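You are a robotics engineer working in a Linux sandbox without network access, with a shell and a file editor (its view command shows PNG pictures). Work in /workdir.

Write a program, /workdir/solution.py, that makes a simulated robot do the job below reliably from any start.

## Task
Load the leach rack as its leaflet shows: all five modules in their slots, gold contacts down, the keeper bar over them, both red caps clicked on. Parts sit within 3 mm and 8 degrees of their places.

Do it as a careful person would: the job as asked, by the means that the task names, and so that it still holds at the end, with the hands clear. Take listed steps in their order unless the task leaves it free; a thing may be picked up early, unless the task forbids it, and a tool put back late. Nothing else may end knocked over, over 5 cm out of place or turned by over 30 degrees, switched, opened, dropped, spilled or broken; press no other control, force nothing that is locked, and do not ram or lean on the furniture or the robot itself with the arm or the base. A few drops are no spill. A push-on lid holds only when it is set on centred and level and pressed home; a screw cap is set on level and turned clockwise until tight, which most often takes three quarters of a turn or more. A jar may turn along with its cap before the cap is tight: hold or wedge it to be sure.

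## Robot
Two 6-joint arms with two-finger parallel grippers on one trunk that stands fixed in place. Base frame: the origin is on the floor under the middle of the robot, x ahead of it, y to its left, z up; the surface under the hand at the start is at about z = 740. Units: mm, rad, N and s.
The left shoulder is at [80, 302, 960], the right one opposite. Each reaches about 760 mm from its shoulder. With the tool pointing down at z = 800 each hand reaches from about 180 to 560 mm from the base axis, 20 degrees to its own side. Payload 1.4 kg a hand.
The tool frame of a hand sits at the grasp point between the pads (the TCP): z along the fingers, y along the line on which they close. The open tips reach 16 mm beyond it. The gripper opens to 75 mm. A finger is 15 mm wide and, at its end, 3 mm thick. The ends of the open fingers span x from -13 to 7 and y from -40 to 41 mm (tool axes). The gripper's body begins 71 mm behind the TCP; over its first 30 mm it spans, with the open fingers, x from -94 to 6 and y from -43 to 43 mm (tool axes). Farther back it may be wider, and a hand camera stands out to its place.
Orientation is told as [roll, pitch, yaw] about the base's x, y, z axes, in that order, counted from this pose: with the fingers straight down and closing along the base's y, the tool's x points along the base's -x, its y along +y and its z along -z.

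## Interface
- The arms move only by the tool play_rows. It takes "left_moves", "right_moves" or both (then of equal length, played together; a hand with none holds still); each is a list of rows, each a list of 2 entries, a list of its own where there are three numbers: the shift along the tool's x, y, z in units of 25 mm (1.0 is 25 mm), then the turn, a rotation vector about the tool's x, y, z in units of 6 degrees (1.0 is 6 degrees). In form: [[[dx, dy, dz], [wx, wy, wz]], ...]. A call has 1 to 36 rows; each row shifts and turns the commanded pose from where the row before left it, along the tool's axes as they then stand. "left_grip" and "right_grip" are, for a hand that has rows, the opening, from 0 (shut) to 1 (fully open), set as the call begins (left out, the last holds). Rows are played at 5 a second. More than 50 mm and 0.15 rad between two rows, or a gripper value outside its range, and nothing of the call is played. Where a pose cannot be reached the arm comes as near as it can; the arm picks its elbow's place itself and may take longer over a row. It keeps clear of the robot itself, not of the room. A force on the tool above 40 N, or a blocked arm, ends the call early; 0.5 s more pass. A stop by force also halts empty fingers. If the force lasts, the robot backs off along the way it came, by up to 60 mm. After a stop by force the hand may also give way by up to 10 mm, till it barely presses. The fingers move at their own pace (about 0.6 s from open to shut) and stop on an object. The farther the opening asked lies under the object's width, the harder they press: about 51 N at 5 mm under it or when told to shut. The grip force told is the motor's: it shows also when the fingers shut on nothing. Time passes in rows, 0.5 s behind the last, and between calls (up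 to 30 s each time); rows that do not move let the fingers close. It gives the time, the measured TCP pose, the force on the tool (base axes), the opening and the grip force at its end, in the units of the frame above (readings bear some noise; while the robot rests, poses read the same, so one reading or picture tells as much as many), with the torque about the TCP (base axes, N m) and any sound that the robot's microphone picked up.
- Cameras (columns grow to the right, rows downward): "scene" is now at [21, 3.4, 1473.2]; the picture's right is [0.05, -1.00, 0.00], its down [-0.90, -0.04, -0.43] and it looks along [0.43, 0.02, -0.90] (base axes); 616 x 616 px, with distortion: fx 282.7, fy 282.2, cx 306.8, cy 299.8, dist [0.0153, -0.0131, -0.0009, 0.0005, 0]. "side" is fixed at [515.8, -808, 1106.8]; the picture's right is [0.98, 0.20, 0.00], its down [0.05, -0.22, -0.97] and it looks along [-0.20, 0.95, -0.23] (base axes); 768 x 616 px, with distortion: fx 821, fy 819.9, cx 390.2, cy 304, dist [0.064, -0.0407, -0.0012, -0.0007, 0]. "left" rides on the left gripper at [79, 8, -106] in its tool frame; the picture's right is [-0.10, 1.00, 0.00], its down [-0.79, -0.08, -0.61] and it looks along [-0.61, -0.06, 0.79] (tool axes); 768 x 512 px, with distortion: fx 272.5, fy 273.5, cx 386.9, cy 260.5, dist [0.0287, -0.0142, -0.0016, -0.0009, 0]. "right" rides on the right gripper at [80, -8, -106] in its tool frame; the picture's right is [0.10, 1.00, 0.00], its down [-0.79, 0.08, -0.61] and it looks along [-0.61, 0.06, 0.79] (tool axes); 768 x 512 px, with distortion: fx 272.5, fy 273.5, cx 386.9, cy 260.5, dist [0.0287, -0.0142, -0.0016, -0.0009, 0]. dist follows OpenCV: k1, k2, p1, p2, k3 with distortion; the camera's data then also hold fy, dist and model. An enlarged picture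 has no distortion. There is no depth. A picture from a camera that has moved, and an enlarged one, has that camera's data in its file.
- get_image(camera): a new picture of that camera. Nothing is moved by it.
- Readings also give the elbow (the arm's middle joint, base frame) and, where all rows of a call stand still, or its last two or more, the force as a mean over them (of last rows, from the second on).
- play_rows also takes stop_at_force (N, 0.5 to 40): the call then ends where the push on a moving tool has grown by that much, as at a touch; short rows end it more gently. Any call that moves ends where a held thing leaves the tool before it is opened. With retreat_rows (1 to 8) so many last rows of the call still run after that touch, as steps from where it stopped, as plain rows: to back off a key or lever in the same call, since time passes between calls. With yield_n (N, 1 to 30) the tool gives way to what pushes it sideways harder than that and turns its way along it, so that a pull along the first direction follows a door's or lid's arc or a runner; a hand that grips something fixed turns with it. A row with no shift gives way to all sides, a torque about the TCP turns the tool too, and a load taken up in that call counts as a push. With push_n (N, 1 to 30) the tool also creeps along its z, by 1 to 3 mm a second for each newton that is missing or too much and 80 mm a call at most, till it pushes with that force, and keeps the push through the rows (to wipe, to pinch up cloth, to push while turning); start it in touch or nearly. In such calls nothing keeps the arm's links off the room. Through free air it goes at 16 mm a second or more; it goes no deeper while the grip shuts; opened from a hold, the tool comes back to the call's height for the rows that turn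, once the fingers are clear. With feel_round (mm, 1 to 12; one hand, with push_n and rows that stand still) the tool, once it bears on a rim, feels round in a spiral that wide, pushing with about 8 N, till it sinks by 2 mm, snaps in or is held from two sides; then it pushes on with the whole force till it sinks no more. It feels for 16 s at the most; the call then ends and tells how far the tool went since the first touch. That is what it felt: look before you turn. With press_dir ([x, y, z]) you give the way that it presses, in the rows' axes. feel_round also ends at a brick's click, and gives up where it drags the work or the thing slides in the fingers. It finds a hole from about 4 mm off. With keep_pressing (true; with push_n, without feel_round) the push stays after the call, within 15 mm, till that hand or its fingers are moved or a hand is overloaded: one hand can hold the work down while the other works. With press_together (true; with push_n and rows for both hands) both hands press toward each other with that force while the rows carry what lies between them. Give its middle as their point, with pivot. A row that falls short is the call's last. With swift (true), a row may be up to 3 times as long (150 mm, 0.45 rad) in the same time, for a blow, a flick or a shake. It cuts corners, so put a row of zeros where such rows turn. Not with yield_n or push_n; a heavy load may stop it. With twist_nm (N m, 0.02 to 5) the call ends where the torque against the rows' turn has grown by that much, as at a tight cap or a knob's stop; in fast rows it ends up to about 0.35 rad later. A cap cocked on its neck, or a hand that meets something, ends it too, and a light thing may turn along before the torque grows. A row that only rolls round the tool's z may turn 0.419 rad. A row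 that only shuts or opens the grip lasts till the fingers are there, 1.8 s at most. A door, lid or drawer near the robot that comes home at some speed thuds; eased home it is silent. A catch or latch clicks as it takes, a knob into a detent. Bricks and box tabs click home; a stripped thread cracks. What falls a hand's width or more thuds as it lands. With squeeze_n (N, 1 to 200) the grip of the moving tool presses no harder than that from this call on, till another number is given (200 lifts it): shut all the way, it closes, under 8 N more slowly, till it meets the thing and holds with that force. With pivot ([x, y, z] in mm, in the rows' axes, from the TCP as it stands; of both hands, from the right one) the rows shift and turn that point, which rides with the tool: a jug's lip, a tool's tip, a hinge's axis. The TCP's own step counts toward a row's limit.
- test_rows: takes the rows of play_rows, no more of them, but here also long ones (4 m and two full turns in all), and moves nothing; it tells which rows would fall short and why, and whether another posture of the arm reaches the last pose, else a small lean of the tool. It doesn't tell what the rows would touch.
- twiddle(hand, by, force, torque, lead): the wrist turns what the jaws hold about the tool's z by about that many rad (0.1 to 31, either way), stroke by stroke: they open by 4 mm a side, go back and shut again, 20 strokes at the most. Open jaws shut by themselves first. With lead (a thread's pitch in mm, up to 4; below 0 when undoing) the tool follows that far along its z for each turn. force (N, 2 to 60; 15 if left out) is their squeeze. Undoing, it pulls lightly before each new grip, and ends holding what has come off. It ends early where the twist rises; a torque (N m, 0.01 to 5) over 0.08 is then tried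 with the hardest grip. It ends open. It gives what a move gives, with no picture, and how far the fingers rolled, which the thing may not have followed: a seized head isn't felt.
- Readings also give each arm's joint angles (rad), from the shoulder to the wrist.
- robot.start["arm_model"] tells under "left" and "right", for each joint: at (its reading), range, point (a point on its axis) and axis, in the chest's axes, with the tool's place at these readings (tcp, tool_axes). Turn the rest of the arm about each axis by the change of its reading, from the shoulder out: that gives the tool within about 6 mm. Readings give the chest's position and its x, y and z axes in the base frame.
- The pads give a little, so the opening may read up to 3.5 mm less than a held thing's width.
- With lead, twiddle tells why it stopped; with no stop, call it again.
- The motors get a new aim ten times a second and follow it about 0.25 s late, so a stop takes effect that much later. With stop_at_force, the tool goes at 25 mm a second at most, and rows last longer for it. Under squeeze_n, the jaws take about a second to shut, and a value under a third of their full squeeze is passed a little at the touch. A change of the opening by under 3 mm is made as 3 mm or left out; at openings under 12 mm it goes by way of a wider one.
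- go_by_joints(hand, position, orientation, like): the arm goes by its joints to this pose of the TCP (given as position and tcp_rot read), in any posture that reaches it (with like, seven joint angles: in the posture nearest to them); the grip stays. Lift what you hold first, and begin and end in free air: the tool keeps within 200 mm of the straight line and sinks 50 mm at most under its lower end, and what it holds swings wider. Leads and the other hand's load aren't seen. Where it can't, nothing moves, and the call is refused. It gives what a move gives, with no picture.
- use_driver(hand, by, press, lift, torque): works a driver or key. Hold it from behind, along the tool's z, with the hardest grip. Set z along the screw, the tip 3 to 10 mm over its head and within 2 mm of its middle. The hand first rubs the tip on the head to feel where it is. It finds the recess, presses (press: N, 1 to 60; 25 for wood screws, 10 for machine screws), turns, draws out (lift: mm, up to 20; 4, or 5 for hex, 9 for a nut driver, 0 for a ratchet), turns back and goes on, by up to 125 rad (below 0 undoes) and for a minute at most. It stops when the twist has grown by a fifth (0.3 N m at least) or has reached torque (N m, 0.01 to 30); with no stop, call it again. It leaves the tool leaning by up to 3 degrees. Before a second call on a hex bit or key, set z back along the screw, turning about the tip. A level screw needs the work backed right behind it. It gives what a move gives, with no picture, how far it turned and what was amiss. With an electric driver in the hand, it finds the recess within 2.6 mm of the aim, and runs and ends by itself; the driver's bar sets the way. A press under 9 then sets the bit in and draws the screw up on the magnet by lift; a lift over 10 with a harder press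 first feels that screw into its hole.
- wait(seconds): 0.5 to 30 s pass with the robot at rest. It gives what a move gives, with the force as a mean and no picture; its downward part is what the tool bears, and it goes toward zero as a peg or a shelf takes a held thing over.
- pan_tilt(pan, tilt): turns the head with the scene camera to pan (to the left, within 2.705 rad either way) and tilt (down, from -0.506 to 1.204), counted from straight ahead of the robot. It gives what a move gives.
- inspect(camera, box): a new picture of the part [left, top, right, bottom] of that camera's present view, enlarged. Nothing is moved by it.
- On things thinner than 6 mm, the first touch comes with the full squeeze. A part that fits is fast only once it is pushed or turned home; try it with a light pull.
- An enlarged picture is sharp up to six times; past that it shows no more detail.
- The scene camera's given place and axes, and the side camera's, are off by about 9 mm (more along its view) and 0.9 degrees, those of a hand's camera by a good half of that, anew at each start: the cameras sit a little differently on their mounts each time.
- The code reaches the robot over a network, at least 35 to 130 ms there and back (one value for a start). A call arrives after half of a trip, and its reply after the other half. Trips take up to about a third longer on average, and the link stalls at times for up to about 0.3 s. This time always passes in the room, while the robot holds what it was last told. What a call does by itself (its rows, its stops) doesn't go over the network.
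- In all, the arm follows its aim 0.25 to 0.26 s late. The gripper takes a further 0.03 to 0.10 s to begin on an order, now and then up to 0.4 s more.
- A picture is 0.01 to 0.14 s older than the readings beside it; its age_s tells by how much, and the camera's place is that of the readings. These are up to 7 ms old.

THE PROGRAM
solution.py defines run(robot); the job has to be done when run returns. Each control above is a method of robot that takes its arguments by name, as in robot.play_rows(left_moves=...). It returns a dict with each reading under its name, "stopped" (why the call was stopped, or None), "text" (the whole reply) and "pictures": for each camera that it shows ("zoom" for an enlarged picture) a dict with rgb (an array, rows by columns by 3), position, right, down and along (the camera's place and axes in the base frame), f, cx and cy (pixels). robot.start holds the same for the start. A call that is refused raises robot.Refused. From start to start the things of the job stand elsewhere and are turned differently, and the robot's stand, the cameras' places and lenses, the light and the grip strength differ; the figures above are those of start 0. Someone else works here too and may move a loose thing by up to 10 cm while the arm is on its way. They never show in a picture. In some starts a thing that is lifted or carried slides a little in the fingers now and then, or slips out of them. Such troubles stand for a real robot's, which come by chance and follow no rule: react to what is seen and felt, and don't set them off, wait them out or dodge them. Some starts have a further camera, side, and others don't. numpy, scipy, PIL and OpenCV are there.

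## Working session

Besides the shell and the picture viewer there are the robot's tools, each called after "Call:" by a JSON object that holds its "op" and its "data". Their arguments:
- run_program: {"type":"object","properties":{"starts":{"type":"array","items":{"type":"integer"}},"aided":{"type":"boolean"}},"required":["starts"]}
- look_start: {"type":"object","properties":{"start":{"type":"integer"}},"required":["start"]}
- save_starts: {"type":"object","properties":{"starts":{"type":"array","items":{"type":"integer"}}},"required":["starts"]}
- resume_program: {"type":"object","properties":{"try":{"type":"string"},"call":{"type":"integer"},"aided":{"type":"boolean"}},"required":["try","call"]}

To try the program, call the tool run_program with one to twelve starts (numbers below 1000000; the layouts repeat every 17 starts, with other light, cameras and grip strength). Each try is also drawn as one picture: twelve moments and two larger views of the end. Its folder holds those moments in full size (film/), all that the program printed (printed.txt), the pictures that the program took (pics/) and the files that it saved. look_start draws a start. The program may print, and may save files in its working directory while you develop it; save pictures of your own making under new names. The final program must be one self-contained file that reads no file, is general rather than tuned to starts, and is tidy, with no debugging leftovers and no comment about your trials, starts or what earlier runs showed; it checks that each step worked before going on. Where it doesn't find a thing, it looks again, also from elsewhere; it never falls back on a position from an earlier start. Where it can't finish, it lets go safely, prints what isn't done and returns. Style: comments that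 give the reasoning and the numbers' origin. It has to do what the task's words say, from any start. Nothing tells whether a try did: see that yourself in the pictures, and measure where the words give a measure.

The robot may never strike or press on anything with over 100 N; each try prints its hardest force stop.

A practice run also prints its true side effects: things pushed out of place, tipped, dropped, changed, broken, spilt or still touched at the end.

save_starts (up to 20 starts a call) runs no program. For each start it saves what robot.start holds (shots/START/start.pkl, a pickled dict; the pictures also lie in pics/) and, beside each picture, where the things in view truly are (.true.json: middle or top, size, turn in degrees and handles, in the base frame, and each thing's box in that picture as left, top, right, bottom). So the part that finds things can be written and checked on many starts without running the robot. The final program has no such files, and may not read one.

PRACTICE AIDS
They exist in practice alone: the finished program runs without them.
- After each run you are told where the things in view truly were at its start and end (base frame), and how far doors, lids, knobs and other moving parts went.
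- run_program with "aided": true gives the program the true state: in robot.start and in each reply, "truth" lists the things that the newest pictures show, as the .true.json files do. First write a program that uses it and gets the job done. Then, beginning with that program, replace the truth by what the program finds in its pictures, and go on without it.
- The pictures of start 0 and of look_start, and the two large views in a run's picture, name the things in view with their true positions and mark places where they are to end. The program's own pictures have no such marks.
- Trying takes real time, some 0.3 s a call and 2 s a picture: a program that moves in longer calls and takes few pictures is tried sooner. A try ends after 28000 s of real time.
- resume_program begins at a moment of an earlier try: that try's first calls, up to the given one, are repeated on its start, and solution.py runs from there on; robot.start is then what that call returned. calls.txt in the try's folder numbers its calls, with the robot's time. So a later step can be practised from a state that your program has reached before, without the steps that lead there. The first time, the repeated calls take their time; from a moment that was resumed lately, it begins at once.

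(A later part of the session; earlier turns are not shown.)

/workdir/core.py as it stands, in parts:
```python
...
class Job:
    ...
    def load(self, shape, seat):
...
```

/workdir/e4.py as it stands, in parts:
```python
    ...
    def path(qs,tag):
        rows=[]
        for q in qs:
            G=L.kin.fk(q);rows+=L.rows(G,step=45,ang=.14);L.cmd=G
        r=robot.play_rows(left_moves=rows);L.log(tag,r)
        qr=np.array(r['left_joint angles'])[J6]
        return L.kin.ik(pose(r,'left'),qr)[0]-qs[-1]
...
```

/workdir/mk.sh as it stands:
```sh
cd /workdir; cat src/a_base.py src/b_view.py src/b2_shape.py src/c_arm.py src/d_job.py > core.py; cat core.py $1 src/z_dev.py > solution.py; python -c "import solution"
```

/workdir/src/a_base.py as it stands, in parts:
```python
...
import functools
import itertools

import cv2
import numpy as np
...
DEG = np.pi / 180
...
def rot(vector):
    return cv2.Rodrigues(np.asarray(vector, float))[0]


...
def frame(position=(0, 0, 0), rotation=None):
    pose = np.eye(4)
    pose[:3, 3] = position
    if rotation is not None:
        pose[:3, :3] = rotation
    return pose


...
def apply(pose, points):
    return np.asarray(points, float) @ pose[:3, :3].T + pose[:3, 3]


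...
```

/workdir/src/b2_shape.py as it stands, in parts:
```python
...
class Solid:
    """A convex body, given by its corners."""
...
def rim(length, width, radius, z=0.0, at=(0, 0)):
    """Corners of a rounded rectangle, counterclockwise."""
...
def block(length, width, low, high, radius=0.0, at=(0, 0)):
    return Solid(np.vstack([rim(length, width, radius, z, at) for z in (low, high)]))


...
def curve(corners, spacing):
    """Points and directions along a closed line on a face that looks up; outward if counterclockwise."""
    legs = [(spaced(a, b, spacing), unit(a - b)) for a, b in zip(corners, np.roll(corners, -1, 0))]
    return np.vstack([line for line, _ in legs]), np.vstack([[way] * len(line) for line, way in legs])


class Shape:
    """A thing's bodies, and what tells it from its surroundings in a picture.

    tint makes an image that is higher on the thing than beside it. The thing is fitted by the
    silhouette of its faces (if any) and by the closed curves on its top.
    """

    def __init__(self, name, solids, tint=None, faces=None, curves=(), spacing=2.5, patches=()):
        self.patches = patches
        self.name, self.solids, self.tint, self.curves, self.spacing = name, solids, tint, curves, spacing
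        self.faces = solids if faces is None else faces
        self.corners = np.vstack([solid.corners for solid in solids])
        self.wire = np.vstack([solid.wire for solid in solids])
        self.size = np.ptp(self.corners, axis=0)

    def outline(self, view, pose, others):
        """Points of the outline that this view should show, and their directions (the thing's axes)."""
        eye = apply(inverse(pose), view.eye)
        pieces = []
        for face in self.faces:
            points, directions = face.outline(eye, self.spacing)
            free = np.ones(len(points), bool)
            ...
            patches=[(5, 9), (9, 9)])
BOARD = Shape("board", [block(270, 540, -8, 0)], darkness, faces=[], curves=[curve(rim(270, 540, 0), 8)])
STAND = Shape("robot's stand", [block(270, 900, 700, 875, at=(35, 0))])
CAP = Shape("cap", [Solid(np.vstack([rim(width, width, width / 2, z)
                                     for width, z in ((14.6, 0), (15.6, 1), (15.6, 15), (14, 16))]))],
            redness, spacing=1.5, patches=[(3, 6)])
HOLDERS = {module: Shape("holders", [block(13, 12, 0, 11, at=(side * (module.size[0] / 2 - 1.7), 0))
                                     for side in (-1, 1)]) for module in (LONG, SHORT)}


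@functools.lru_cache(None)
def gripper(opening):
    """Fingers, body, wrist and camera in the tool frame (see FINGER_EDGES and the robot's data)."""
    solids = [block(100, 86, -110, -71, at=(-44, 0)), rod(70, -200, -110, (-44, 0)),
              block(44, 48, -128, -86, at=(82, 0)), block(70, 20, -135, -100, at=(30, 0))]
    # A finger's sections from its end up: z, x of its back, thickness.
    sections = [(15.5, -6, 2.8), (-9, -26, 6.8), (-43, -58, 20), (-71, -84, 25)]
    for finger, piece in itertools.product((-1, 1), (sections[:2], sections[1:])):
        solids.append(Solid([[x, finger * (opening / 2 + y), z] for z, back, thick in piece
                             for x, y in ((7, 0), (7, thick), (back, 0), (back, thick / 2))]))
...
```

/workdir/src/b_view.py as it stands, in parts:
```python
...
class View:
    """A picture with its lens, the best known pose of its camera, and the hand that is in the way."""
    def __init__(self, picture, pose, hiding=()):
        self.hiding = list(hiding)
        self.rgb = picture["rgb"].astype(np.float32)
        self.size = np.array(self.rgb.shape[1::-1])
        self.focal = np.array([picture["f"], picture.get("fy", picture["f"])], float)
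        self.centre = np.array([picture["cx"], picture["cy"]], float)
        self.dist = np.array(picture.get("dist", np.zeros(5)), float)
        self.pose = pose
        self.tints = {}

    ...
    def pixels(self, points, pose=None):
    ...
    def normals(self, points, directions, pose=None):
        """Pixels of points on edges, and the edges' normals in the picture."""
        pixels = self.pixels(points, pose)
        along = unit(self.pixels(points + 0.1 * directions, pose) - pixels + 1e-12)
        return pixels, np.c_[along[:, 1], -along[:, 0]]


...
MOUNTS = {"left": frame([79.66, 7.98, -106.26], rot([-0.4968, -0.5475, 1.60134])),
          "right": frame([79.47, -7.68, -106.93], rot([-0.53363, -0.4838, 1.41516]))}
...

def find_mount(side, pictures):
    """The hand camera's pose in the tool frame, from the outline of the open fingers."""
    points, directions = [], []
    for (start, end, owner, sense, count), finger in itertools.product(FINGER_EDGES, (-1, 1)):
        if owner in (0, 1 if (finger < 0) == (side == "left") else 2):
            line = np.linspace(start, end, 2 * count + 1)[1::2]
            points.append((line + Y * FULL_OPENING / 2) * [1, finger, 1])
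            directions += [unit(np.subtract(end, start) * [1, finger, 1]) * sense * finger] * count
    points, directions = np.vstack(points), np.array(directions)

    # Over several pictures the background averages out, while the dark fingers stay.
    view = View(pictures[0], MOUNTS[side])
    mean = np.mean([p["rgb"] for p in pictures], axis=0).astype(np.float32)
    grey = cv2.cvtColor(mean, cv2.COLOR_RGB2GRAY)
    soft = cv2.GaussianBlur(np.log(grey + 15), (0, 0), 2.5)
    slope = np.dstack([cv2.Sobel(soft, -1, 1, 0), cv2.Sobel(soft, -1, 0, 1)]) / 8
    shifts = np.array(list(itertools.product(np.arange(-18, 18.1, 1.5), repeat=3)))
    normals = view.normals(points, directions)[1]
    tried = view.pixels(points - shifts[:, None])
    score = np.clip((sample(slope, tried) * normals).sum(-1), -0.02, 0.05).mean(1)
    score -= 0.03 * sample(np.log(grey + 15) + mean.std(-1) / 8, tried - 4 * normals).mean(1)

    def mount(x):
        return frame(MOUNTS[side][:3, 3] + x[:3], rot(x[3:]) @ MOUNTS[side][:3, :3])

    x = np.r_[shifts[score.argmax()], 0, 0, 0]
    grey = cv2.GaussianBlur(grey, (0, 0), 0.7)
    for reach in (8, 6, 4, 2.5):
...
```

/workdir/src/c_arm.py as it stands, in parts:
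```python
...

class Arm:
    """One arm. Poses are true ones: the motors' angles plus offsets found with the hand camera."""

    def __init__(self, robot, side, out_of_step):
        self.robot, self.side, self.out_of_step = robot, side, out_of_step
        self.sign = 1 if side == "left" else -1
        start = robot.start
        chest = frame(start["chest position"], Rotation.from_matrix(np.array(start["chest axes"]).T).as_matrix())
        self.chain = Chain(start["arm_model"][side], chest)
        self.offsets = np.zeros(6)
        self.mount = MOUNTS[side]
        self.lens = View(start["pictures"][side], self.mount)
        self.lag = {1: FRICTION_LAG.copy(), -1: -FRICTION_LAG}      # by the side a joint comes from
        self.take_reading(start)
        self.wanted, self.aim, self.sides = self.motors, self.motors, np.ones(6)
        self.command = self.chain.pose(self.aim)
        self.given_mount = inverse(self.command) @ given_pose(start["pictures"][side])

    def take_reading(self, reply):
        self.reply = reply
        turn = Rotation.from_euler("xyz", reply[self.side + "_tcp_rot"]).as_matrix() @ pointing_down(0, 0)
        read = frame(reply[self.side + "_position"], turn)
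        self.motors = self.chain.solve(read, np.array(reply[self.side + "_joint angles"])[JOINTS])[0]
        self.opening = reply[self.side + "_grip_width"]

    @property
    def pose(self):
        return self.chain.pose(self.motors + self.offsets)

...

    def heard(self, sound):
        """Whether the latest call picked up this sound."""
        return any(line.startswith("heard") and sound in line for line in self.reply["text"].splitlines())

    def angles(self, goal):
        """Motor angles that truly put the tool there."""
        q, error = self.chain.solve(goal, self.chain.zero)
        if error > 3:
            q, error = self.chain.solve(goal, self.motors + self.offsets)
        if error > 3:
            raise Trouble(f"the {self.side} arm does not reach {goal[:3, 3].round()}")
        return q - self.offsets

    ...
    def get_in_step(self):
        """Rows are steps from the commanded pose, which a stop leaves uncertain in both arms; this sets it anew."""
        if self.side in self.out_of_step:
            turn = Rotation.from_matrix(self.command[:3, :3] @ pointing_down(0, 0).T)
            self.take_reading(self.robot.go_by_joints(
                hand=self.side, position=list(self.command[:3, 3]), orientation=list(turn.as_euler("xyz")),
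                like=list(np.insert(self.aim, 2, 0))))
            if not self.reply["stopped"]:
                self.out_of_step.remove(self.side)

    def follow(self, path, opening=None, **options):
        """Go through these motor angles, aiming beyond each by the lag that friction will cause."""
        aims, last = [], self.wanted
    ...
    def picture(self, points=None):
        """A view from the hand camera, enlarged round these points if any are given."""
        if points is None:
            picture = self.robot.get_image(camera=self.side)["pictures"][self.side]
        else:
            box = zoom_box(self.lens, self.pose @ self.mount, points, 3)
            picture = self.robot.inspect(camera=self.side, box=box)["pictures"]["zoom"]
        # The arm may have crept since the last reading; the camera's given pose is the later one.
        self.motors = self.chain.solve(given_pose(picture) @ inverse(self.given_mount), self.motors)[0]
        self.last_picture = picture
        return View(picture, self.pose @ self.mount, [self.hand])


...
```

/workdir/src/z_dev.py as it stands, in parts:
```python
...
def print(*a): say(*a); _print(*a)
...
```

View /workdir/start0/pics/000_side.png

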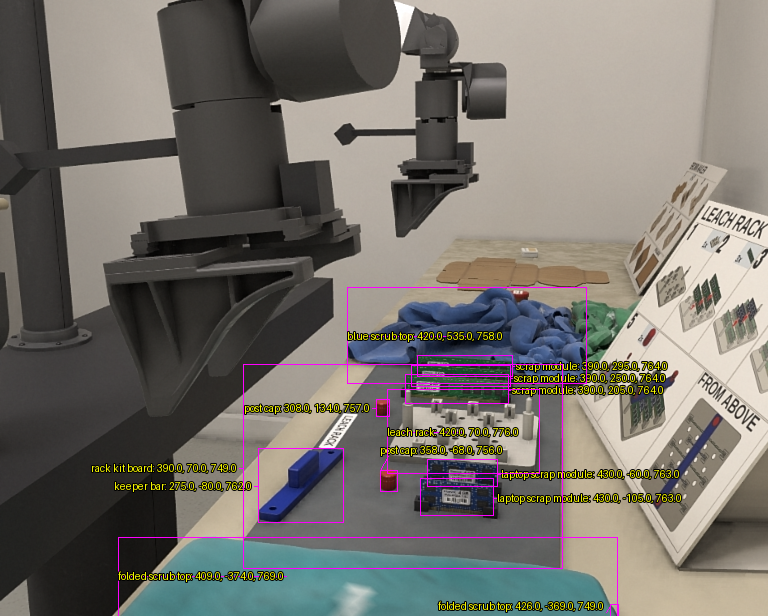

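```bash
cd /workdir && grep -A24 "take 144" runs/018_start1/said.txt | cut -c1-150; grep -h "slid" runs/01[78]*/said.txt | awk '{print}' | cut -c1-130 | awk -F'[][]' '{split($8,a," "); if (a[1]^2+a[3]^2>16 || a[5]^2>9) print}' | wc -l; grep -H "measure" runs/01[78]*/said.txt | awk -F'[][]' '{split($8,a," "); if (a[1]^2+a[3]^2>36 || a[5]^2>16) print substr($1,6,30), $6, $8, $9}' | head -40
```

```text
   take 144 0 [-0.8 -0.6 0.7 -0.2 0.2 0.4] [0.74 0.67] [3.2 2.3 0.7 0.3 -0.0 0.0]
   measure 148 [1. 1.] [-0.8 -1.2 -1.0 -0.1 0.0 0.2] [0.72 0.03] [1.4 0.3 3.1 -0.4 1.9 -0.6] 
  hover [ 2.9  1.5  4.5  2.8 -0.6  0.3]
   measure 151 [0.96 0.96] [-0.8 -0.9 -1.1 -0.1 0.1 0.2] [0.65 0.2 ] [-13.8 0.2 6.2 -0.3 2.4 -0.1] slid
  hover [-15.8  -1.4   1.2 -15.8  -0.1  -0.2]
   measure 154 [0.99 0.9 ] [-1.1 -0.7 -1.2 -0.1 0.0 0.2] [0.83 0.87] [-12.9 -0.1 12.7 -0.1 -0.2 -0.2] slid
  hover [-0.2  0.3  2.3 -0.3 -0.5  7.8]
   measure 157 [0.97 0.93] [-0.8 -0.4 -0.7 -0.0 0.0 0.2] [0.68 0.92] [-13.3 -0.0 12.5 -0.1 0.1 -0.3] slid
  hover [ 1.7  2.  -1.4  1.7  1.6 -2.1]
   measure 160 [0.98 0.9 ] [-0.9 -0.6 -0.8 -0.0 -0.0 0.2] [0.68 0.84] [-12.5 -0.1 12.9 -0.1 -0.3 -0.2] slid
  hover [2.3 0.6 0.5 2.3 0.9 1.6]
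   measure 163 [0.97 0.89] [-1.0 -0.6 -0.8 -0.0 0.0 0.2] [0.75 0.87] [-13.3 -0.0 12.7 -0.1 -0.0 -0.3] slid
  hover [ 0.3 -1.6  1.7  0.3 -2.1  0.9]
   measure 166 [0.96 0.91] [-0.9 -0.7 -0.5 -0.0 0.0 0.2] [0.67 0.85] [-13.5 -0.1 12.6 -0.1 -0.1 -0.2] slid
  hover [ 1.1 -0.7 -1.8  1.1 -0.  -1.8]
   measure 169 [0.96 0.97] [-0.9 -0.5 -1.0 -0.1 0.0 0.2] [0.58 0.4 ] [-10.8 -0.1 6.7 0.1 -5.6 -0.2] slid
  down [3.3 -0.1 -6.2 0.1 -5.9 0.1] [1.1, 0.7, 2.9]
  check 174 long module [ 0.1 -0.1  1.3  0.1 -0.   0.6] [1.]
long module left 1.85 [494. 141. 747.] lean 32 [-7.8  0.  32.9] 28 yaws -1 -90
   take 176 60 [-1.6 -0.8 57.4 0.3 0.3 -0.1] [0.61] [0.7 0.7 0.1 -0.3 -0.0 0.1]
   take 178 0 [-1.5 -1.2 -2.6 0.4 0.2 0.0] [0.65 0.61] [-0.1 0.5 -0.2 -0.5 -0.0 0.1]
   take 180 0 [-0.9 0.7 0.9 -0.0 0.1 0.1] [0.63 0.57] [-0.5 0.6 -0.1 -0.4 -0.0 0.1]
   measure 184 [1.   0.95] [0.2 -0.3 0.5 -0.1 0.0 -0.2] [0.6  0.96] [0.8 -0.0 0.3 -0.0 -0.6 0.1] 
  hover [-1.3  1.2 -0.6 -1.3  1.8  1.3]
   measure 187 [1.   0.95] [0.3 -0.4 0.7 -0.0 0.0 -0.2] [0.53 0.93] [0.6 -0.0 0.2 0.0 -0.7 -0.0] 
42
017_start13/said.txt:   measur 0.57 0.91 -5.8 -0.3 3.7 0.3 4.5 0.1  
017_start13/said.txt:   measur 0.56 1.   -6.3 -0.2 4.1 0.1 4.8 0.1  
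017_start13/said.txt:   measur 0.56 0.99 -6.0 -0.2 4.3 0.2 4.8 0.1  
017_start13/said.txt:   measur 0.42 1.   -6.3 -0.0 3.4 0.0 4.6 -0.1  
017_start13/said.txt:   measur 0.57 0.99 -6.2 -0.3 4.0 0.2 4.8 0.1  
017_start13/said.txt:   measur 0.57 1.   -6.3 -0.3 4.1 0.1 4.7 0.1  
017_start13/said.txt:   measur 0.54 1.   -6.5 -0.2 3.7 0.2 4.8 0.1  slid
017_start13/said.txt:   measur 0.57 1.   -6.5 -0.1 3.5 0.0 4.6 0.0  
017_start13/said.txt:   measur 0.56 1.   -6.2 -0.1 3.8 0.1 4.7 0.0  
017_start13/said.txt:   measur 0.6 1.  -6.5 -0.0 3.6 -0.0 4.4 -0.1  
017_start13/said.txt:   measur 0.56 1.   -6.3 -0.2 4.2 0.2 4.8 0.0  
017_start13/said.txt:   measur 0.57 1.   -6.2 -0.3 4.0 0.2 4.7 0.1  
017_start13/said.txt:   measur 0.56 0.99 -6.7 -0.2 3.6 0.1 4.5 0.1  
017_start13/said.txt:   measur 0.56 1.   -6.8 -0.3 3.6 0.2 4.6 0.2  slid
017_start13/said.txt:   measur 0.55 1.   -7.2 -0.3 3.8 0.2 4.6 0.2  slid
017_start13/said.txt:   measur 0.56 1.   -7.0 -0.2 4.0 0.2 4.6 0.1  slid
017_start13/said.txt:   measur 0.52 0.99 -6.8 -0.1 3.9 0.1 4.1 -0.0  
017_start13/said.txt:   measur 0.03 1.   -7.1 -0.0 3.0 -0.0 4.1 -0.0  slid
017_start13/said.txt:   measur 0.48 0.99 -7.0 -0.1 3.3 0.1 4.2 -0.0  
017_start13/said.txt:   measur 0.54 1.   -7.0 -0.3 4.1 0.2 4.7 0.1  slid
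017_start13/said.txt:   measur 0.59 0.99 -6.8 -0.2 4.2 0.2 4.4 0.1  
017_start13/said.txt:   measur 0.04 1.   -7.1 0.0 3.0 -0.1 4.1 -0.0  slid
017_start13/said.txt:   measur 0.57 1.   -7.2 -0.2 3.9 0.2 4.5 0.1  slid
017_start13/said.txt:   measur 0.56 1.   -6.8 -0.2 4.1 0.1 4.6 0.2  slid
017_start8/said.txt:   measure 0.88 1.   -6.5 -0.1 2.0 0.1 -0.2 0.0  slid
017_start8/said.txt:   measure 0.89 0.89 -7.0 -0.0 2.0 -0.0 -0.0 0.0  slid
017_start8/said.txt:   measure 0.91 0.96 -7.0 -0.2 2.6 0.0 -0.9 -0.0  slid
018_start1/said.txt:   measure 0.65 1.   -6.0 0.1 1.8 -0.1 0.2 0.3  slid
018_start1/said.txt:   measure 0.66 0.97 -5.9 0.1 1.7 -0.1 0.2 0.3  slid
018_start1/said.txt:   measure 0.65 0.88 -9.2 0.2 -0.5 -0.1 2.0 0.1  slid
018_start1/said.txt:   measure 0.64 0.97 -9.0 0.2 -1.3 -0.1 2.1 0.2  slid
018_start1/said.txt:   measure 0.65 0.2  -13.8 0.2 6.2 -0.3 2.4 -0.1  slid
018_start1/said.txt:   measure 0.83 0.87 -12.9 -0.1 12.7 -0.1 -0.2 -0.2  slid
018_start1/said.txt:   measure 0.68 0.92 -13.3 -0.0 12.5 -0.1 0.1 -0.3  slid
018_start1/said.txt:   measure 0.68 0.84 -12.5 -0.1 12.9 -0.1 -0.3 -0.2  slid
018_start1/said.txt:   measure 0.75 0.87 -13.3 -0.0 12.7 -0.1 -0.0 -0.3  slid
018_start1/said.txt:   measure 0.67 0.85 -13.5 -0.1 12.6 -0.1 -0.1 -0.2  slid
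018_start1/said.txt:   measure 0.58 0.4  -10.8 -0.1 6.7 0.1 -5.6 -0.2  slid
018_start5/said.txt:   measure 0.57 0.98 -5.6 -0.1 3.0 -0.1 0.1 0.3  
018_start5/said.txt:   measure 0.65 0.98 -5.3 -0.1 4.1 0.0 0.3 0.1  
```

```bash
cd /workdir && cp -r src src_018 && rm -f src/d_cal.py && python - <<'E'
p='src/b2_shape.py';s=open(p).read()
s=s.replace('''    tint makes an image that is higher on the thing than beside it. The thing is fitted by the
    silhouette of its faces (if any) and by the closed curves on its top.
    """

    def __init__(self, name, solids, tint=None, faces=None, curves=(), spacing=2.5, patches=()):
        self.patches = patches
        self.name, self.solids, self.tint, self.curves, self.spacing = name, solids, tint, curves, spacing
        self.faces = solids if faces is None else faces
''','''    tint makes an image that is higher on the thing than beside it. The thing is fitted by the
    silhouette of its faces (all bodies unless told) and by the closed curves on its top, sampled
    every spacing mm. It is looked for among patches of that image, each kind given by its level
    and least width. ways is the number of turns about z in which it looks the same.
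    """

    def __init__(self, name, solids, tint=None, faces=None, curves=(), spacing=2.5, patches=(), ways=2):
        self.name, self.solids, self.tint, self.curves = name, solids, tint, curves
        self.spacing, self.patches, self.ways, self.round = spacing, patches, ways, ways > 2
        self.faces = solids if faces is None else faces
''')
a=s.index('BOARD = Shape(');b=s.index('HOLDERS = ')
s=s[:a]+'''CAP = Shape("cap", [Solid(np.vstack([rim(width, width, width / 2, z)
                                     for width, z in ((14.6, 0), (15.6, 1), (15.6, 15), (14, 16))]))],
            redness, spacing=1.5, patches=[(3, 6)], ways=12)
# A cap that has fallen over: on its side with the hole toward -x, or with the hole up.
CAP_MIDDLE = Z * 7.9
CAP_ON_SIDE, CAP_HOLE_UP = (
    Shape("cap", [Solid(apply(frame(CAP_MIDDLE, rot(Y * turn * DEG)), CAP.corners - CAP_MIDDLE))],
          redness, spacing=1.5, ways=ways) for turn, ways in ((90, 1), (180, 12)))
BOARD = Shape("board", [block(270, 540, -8, 0)], darkness, faces=[], curves=[curve(rim(270, 540, 0), 8)])
# Room that the hands keep out of: the robot's stand (base frame); the table, and the space behind
# the board in which the leaflet leans back (board's frame).
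STAND = Shape("robot's stand", [block(270, 900, 700, 875, at=(35, 0))])
BEYOND = Shape("table and leaflet", [block(700, 900, -16, -8),
                                     Solid([[x, y, z] for x, z in ((185, 45), (330, 45), (330, 265))
                                            for y in (-250, 250)])])
'''+s[b:]
open(p,'w').write(s)

p='src/c_arm.py';s=open(p).read()
s=s.replace('''class Arm:
    """One arm. Poses are true ones: the motors' angles plus offsets found with the hand camera."""

    def __init__(self, robot, side, out_of_step):
        self.robot, self.side, self.out_of_step = robot, side, out_of_step
        self.sign = 1 if side == "left" else -1
''','''class Arm:
    """One arm. Poses are true ones: the motors' angles plus offsets found with the hand camera.

    Both arms share out_of_step, the sides whose commanded pose is uncertain, and the sounds heard.
    """

    def __init__(self, robot, side, out_of_step, sounds):
        self.robot, self.side, self.out_of_step, self.sounds = robot, side, out_of_step, sounds
        self.sign = 1 if side == "left" else -1
''')
s=s.replace('''        self.opening = reply[self.side + "_grip_width"]
''','''        self.opening = reply[self.side + "_grip_width"]
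        for line in reply.get("text", "").splitlines():
            if line.startswith("heard"):
                self.sounds.update(re.findall(r"\\w+", line))
''')
a=s.index('    def heard(');b=s.index('    def angles(')
s=s[:a]+s[b:]
s=s.replace('''            self.take_reading(self.robot.go_by_joints(
                hand=self.side, position=list(self.command[:3, 3]), orientation=list(turn.as_euler("xyz")),
                like=list(np.insert(self.aim, 2, 0))))
            if not self.reply["stopped"]:
''','''            try:
                self.take_reading(self.robot.go_by_joints(
                    hand=self.side, position=list(self.command[:3, 3]),
                    orientation=list(turn.as_euler("xyz")), like=list(np.insert(self.aim, 2, 0))))
            except self.robot.Refused:
                return      # the learnt lags take up the few millimetres that are left
            if not self.reply["stopped"]:
''')
s=s.replace('''        self.last_picture = picture
''','')
open(p,'w').write(s)
p='src/b_view.py';s=open(p).read()
s=s.replace('''        self.hiding = list(hiding)
''','''        self.hiding = list(hiding)
''')
s=s.replace('def find_mount(side, pictures):','def find_mount(side, views):')
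s=s.replace('''    view = View(pictures[0], MOUNTS[side])
    mean = np.mean([p["rgb"] for p in pictures], axis=0).astype(np.float32)
''','''    view = views[0]
    mean = np.mean([each.rgb for each in views], axis=0)
''')
s=s.replace('''    normals = view.normals(points, directions)[1]
    tried = view.pixels(points - shifts[:, None])
''','''    normals = view.normals(points, directions, MOUNTS[side])[1]
    tried = view.pixels(points - shifts[:, None], MOUNTS[side])
''')
open(p,'w').write(s)
p='src/a_base.py';s=open(p).read()
s=s.replace('import itertools\n','import itertools\nimport re\n')
open(p,'w').write(s)
E
grep -h "heard" runs/01[5-8]*/said.txt | sed 's/.*heard/heard/' | sort | uniq -c; python - <<'E'
import sys;sys.path.insert(0,'/workdir')
import os;os.chdir('/workdir')
import pickle,glob,collections,numpy as np
W=collections.defaultdict(list)
for f in sorted(glob.glob('runs/018*/log.pkl'))[:8]:
    D=pickle.load(open(f,'rb'))
    for n,kw,r in D['calls']:
        for s in('left','right'):
            if kw.get(s+'_grip')==0: W[0].append(r[s+'_grip_width'])
print(sorted(W[0]))
E
```

```text
     25 heard: snap]
[2.0, 2.0, 2.0, 2.0, 2.0, 2.0, 2.0, 2.0, 2.0, 2.0, 2.0, 2.1, 2.1, 2.1, 2.1, 2.1, 2.1, 2.1, 2.1, 2.1, 2.1, 2.2, 2.2, 2.2, 2.2, 2.2, 2.2, 2.2, 2.2, 2.2, 2.2, 2.2, 2.2, 2.3, 2.3, 2.3, 2.3, 2.3, 2.3, 2.3, 2.4, 10.9, 11.0, 11.0, 11.0, 11.1, 11.1, 11.1, 11.2, 11.2, 14.3, 14.5, 14.5, 14.6, 14.6, 14.6, 14.7, 14.7, 14.7, 14.8, 14.8, 14.8, 14.9, 14.9, 15.0]
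```

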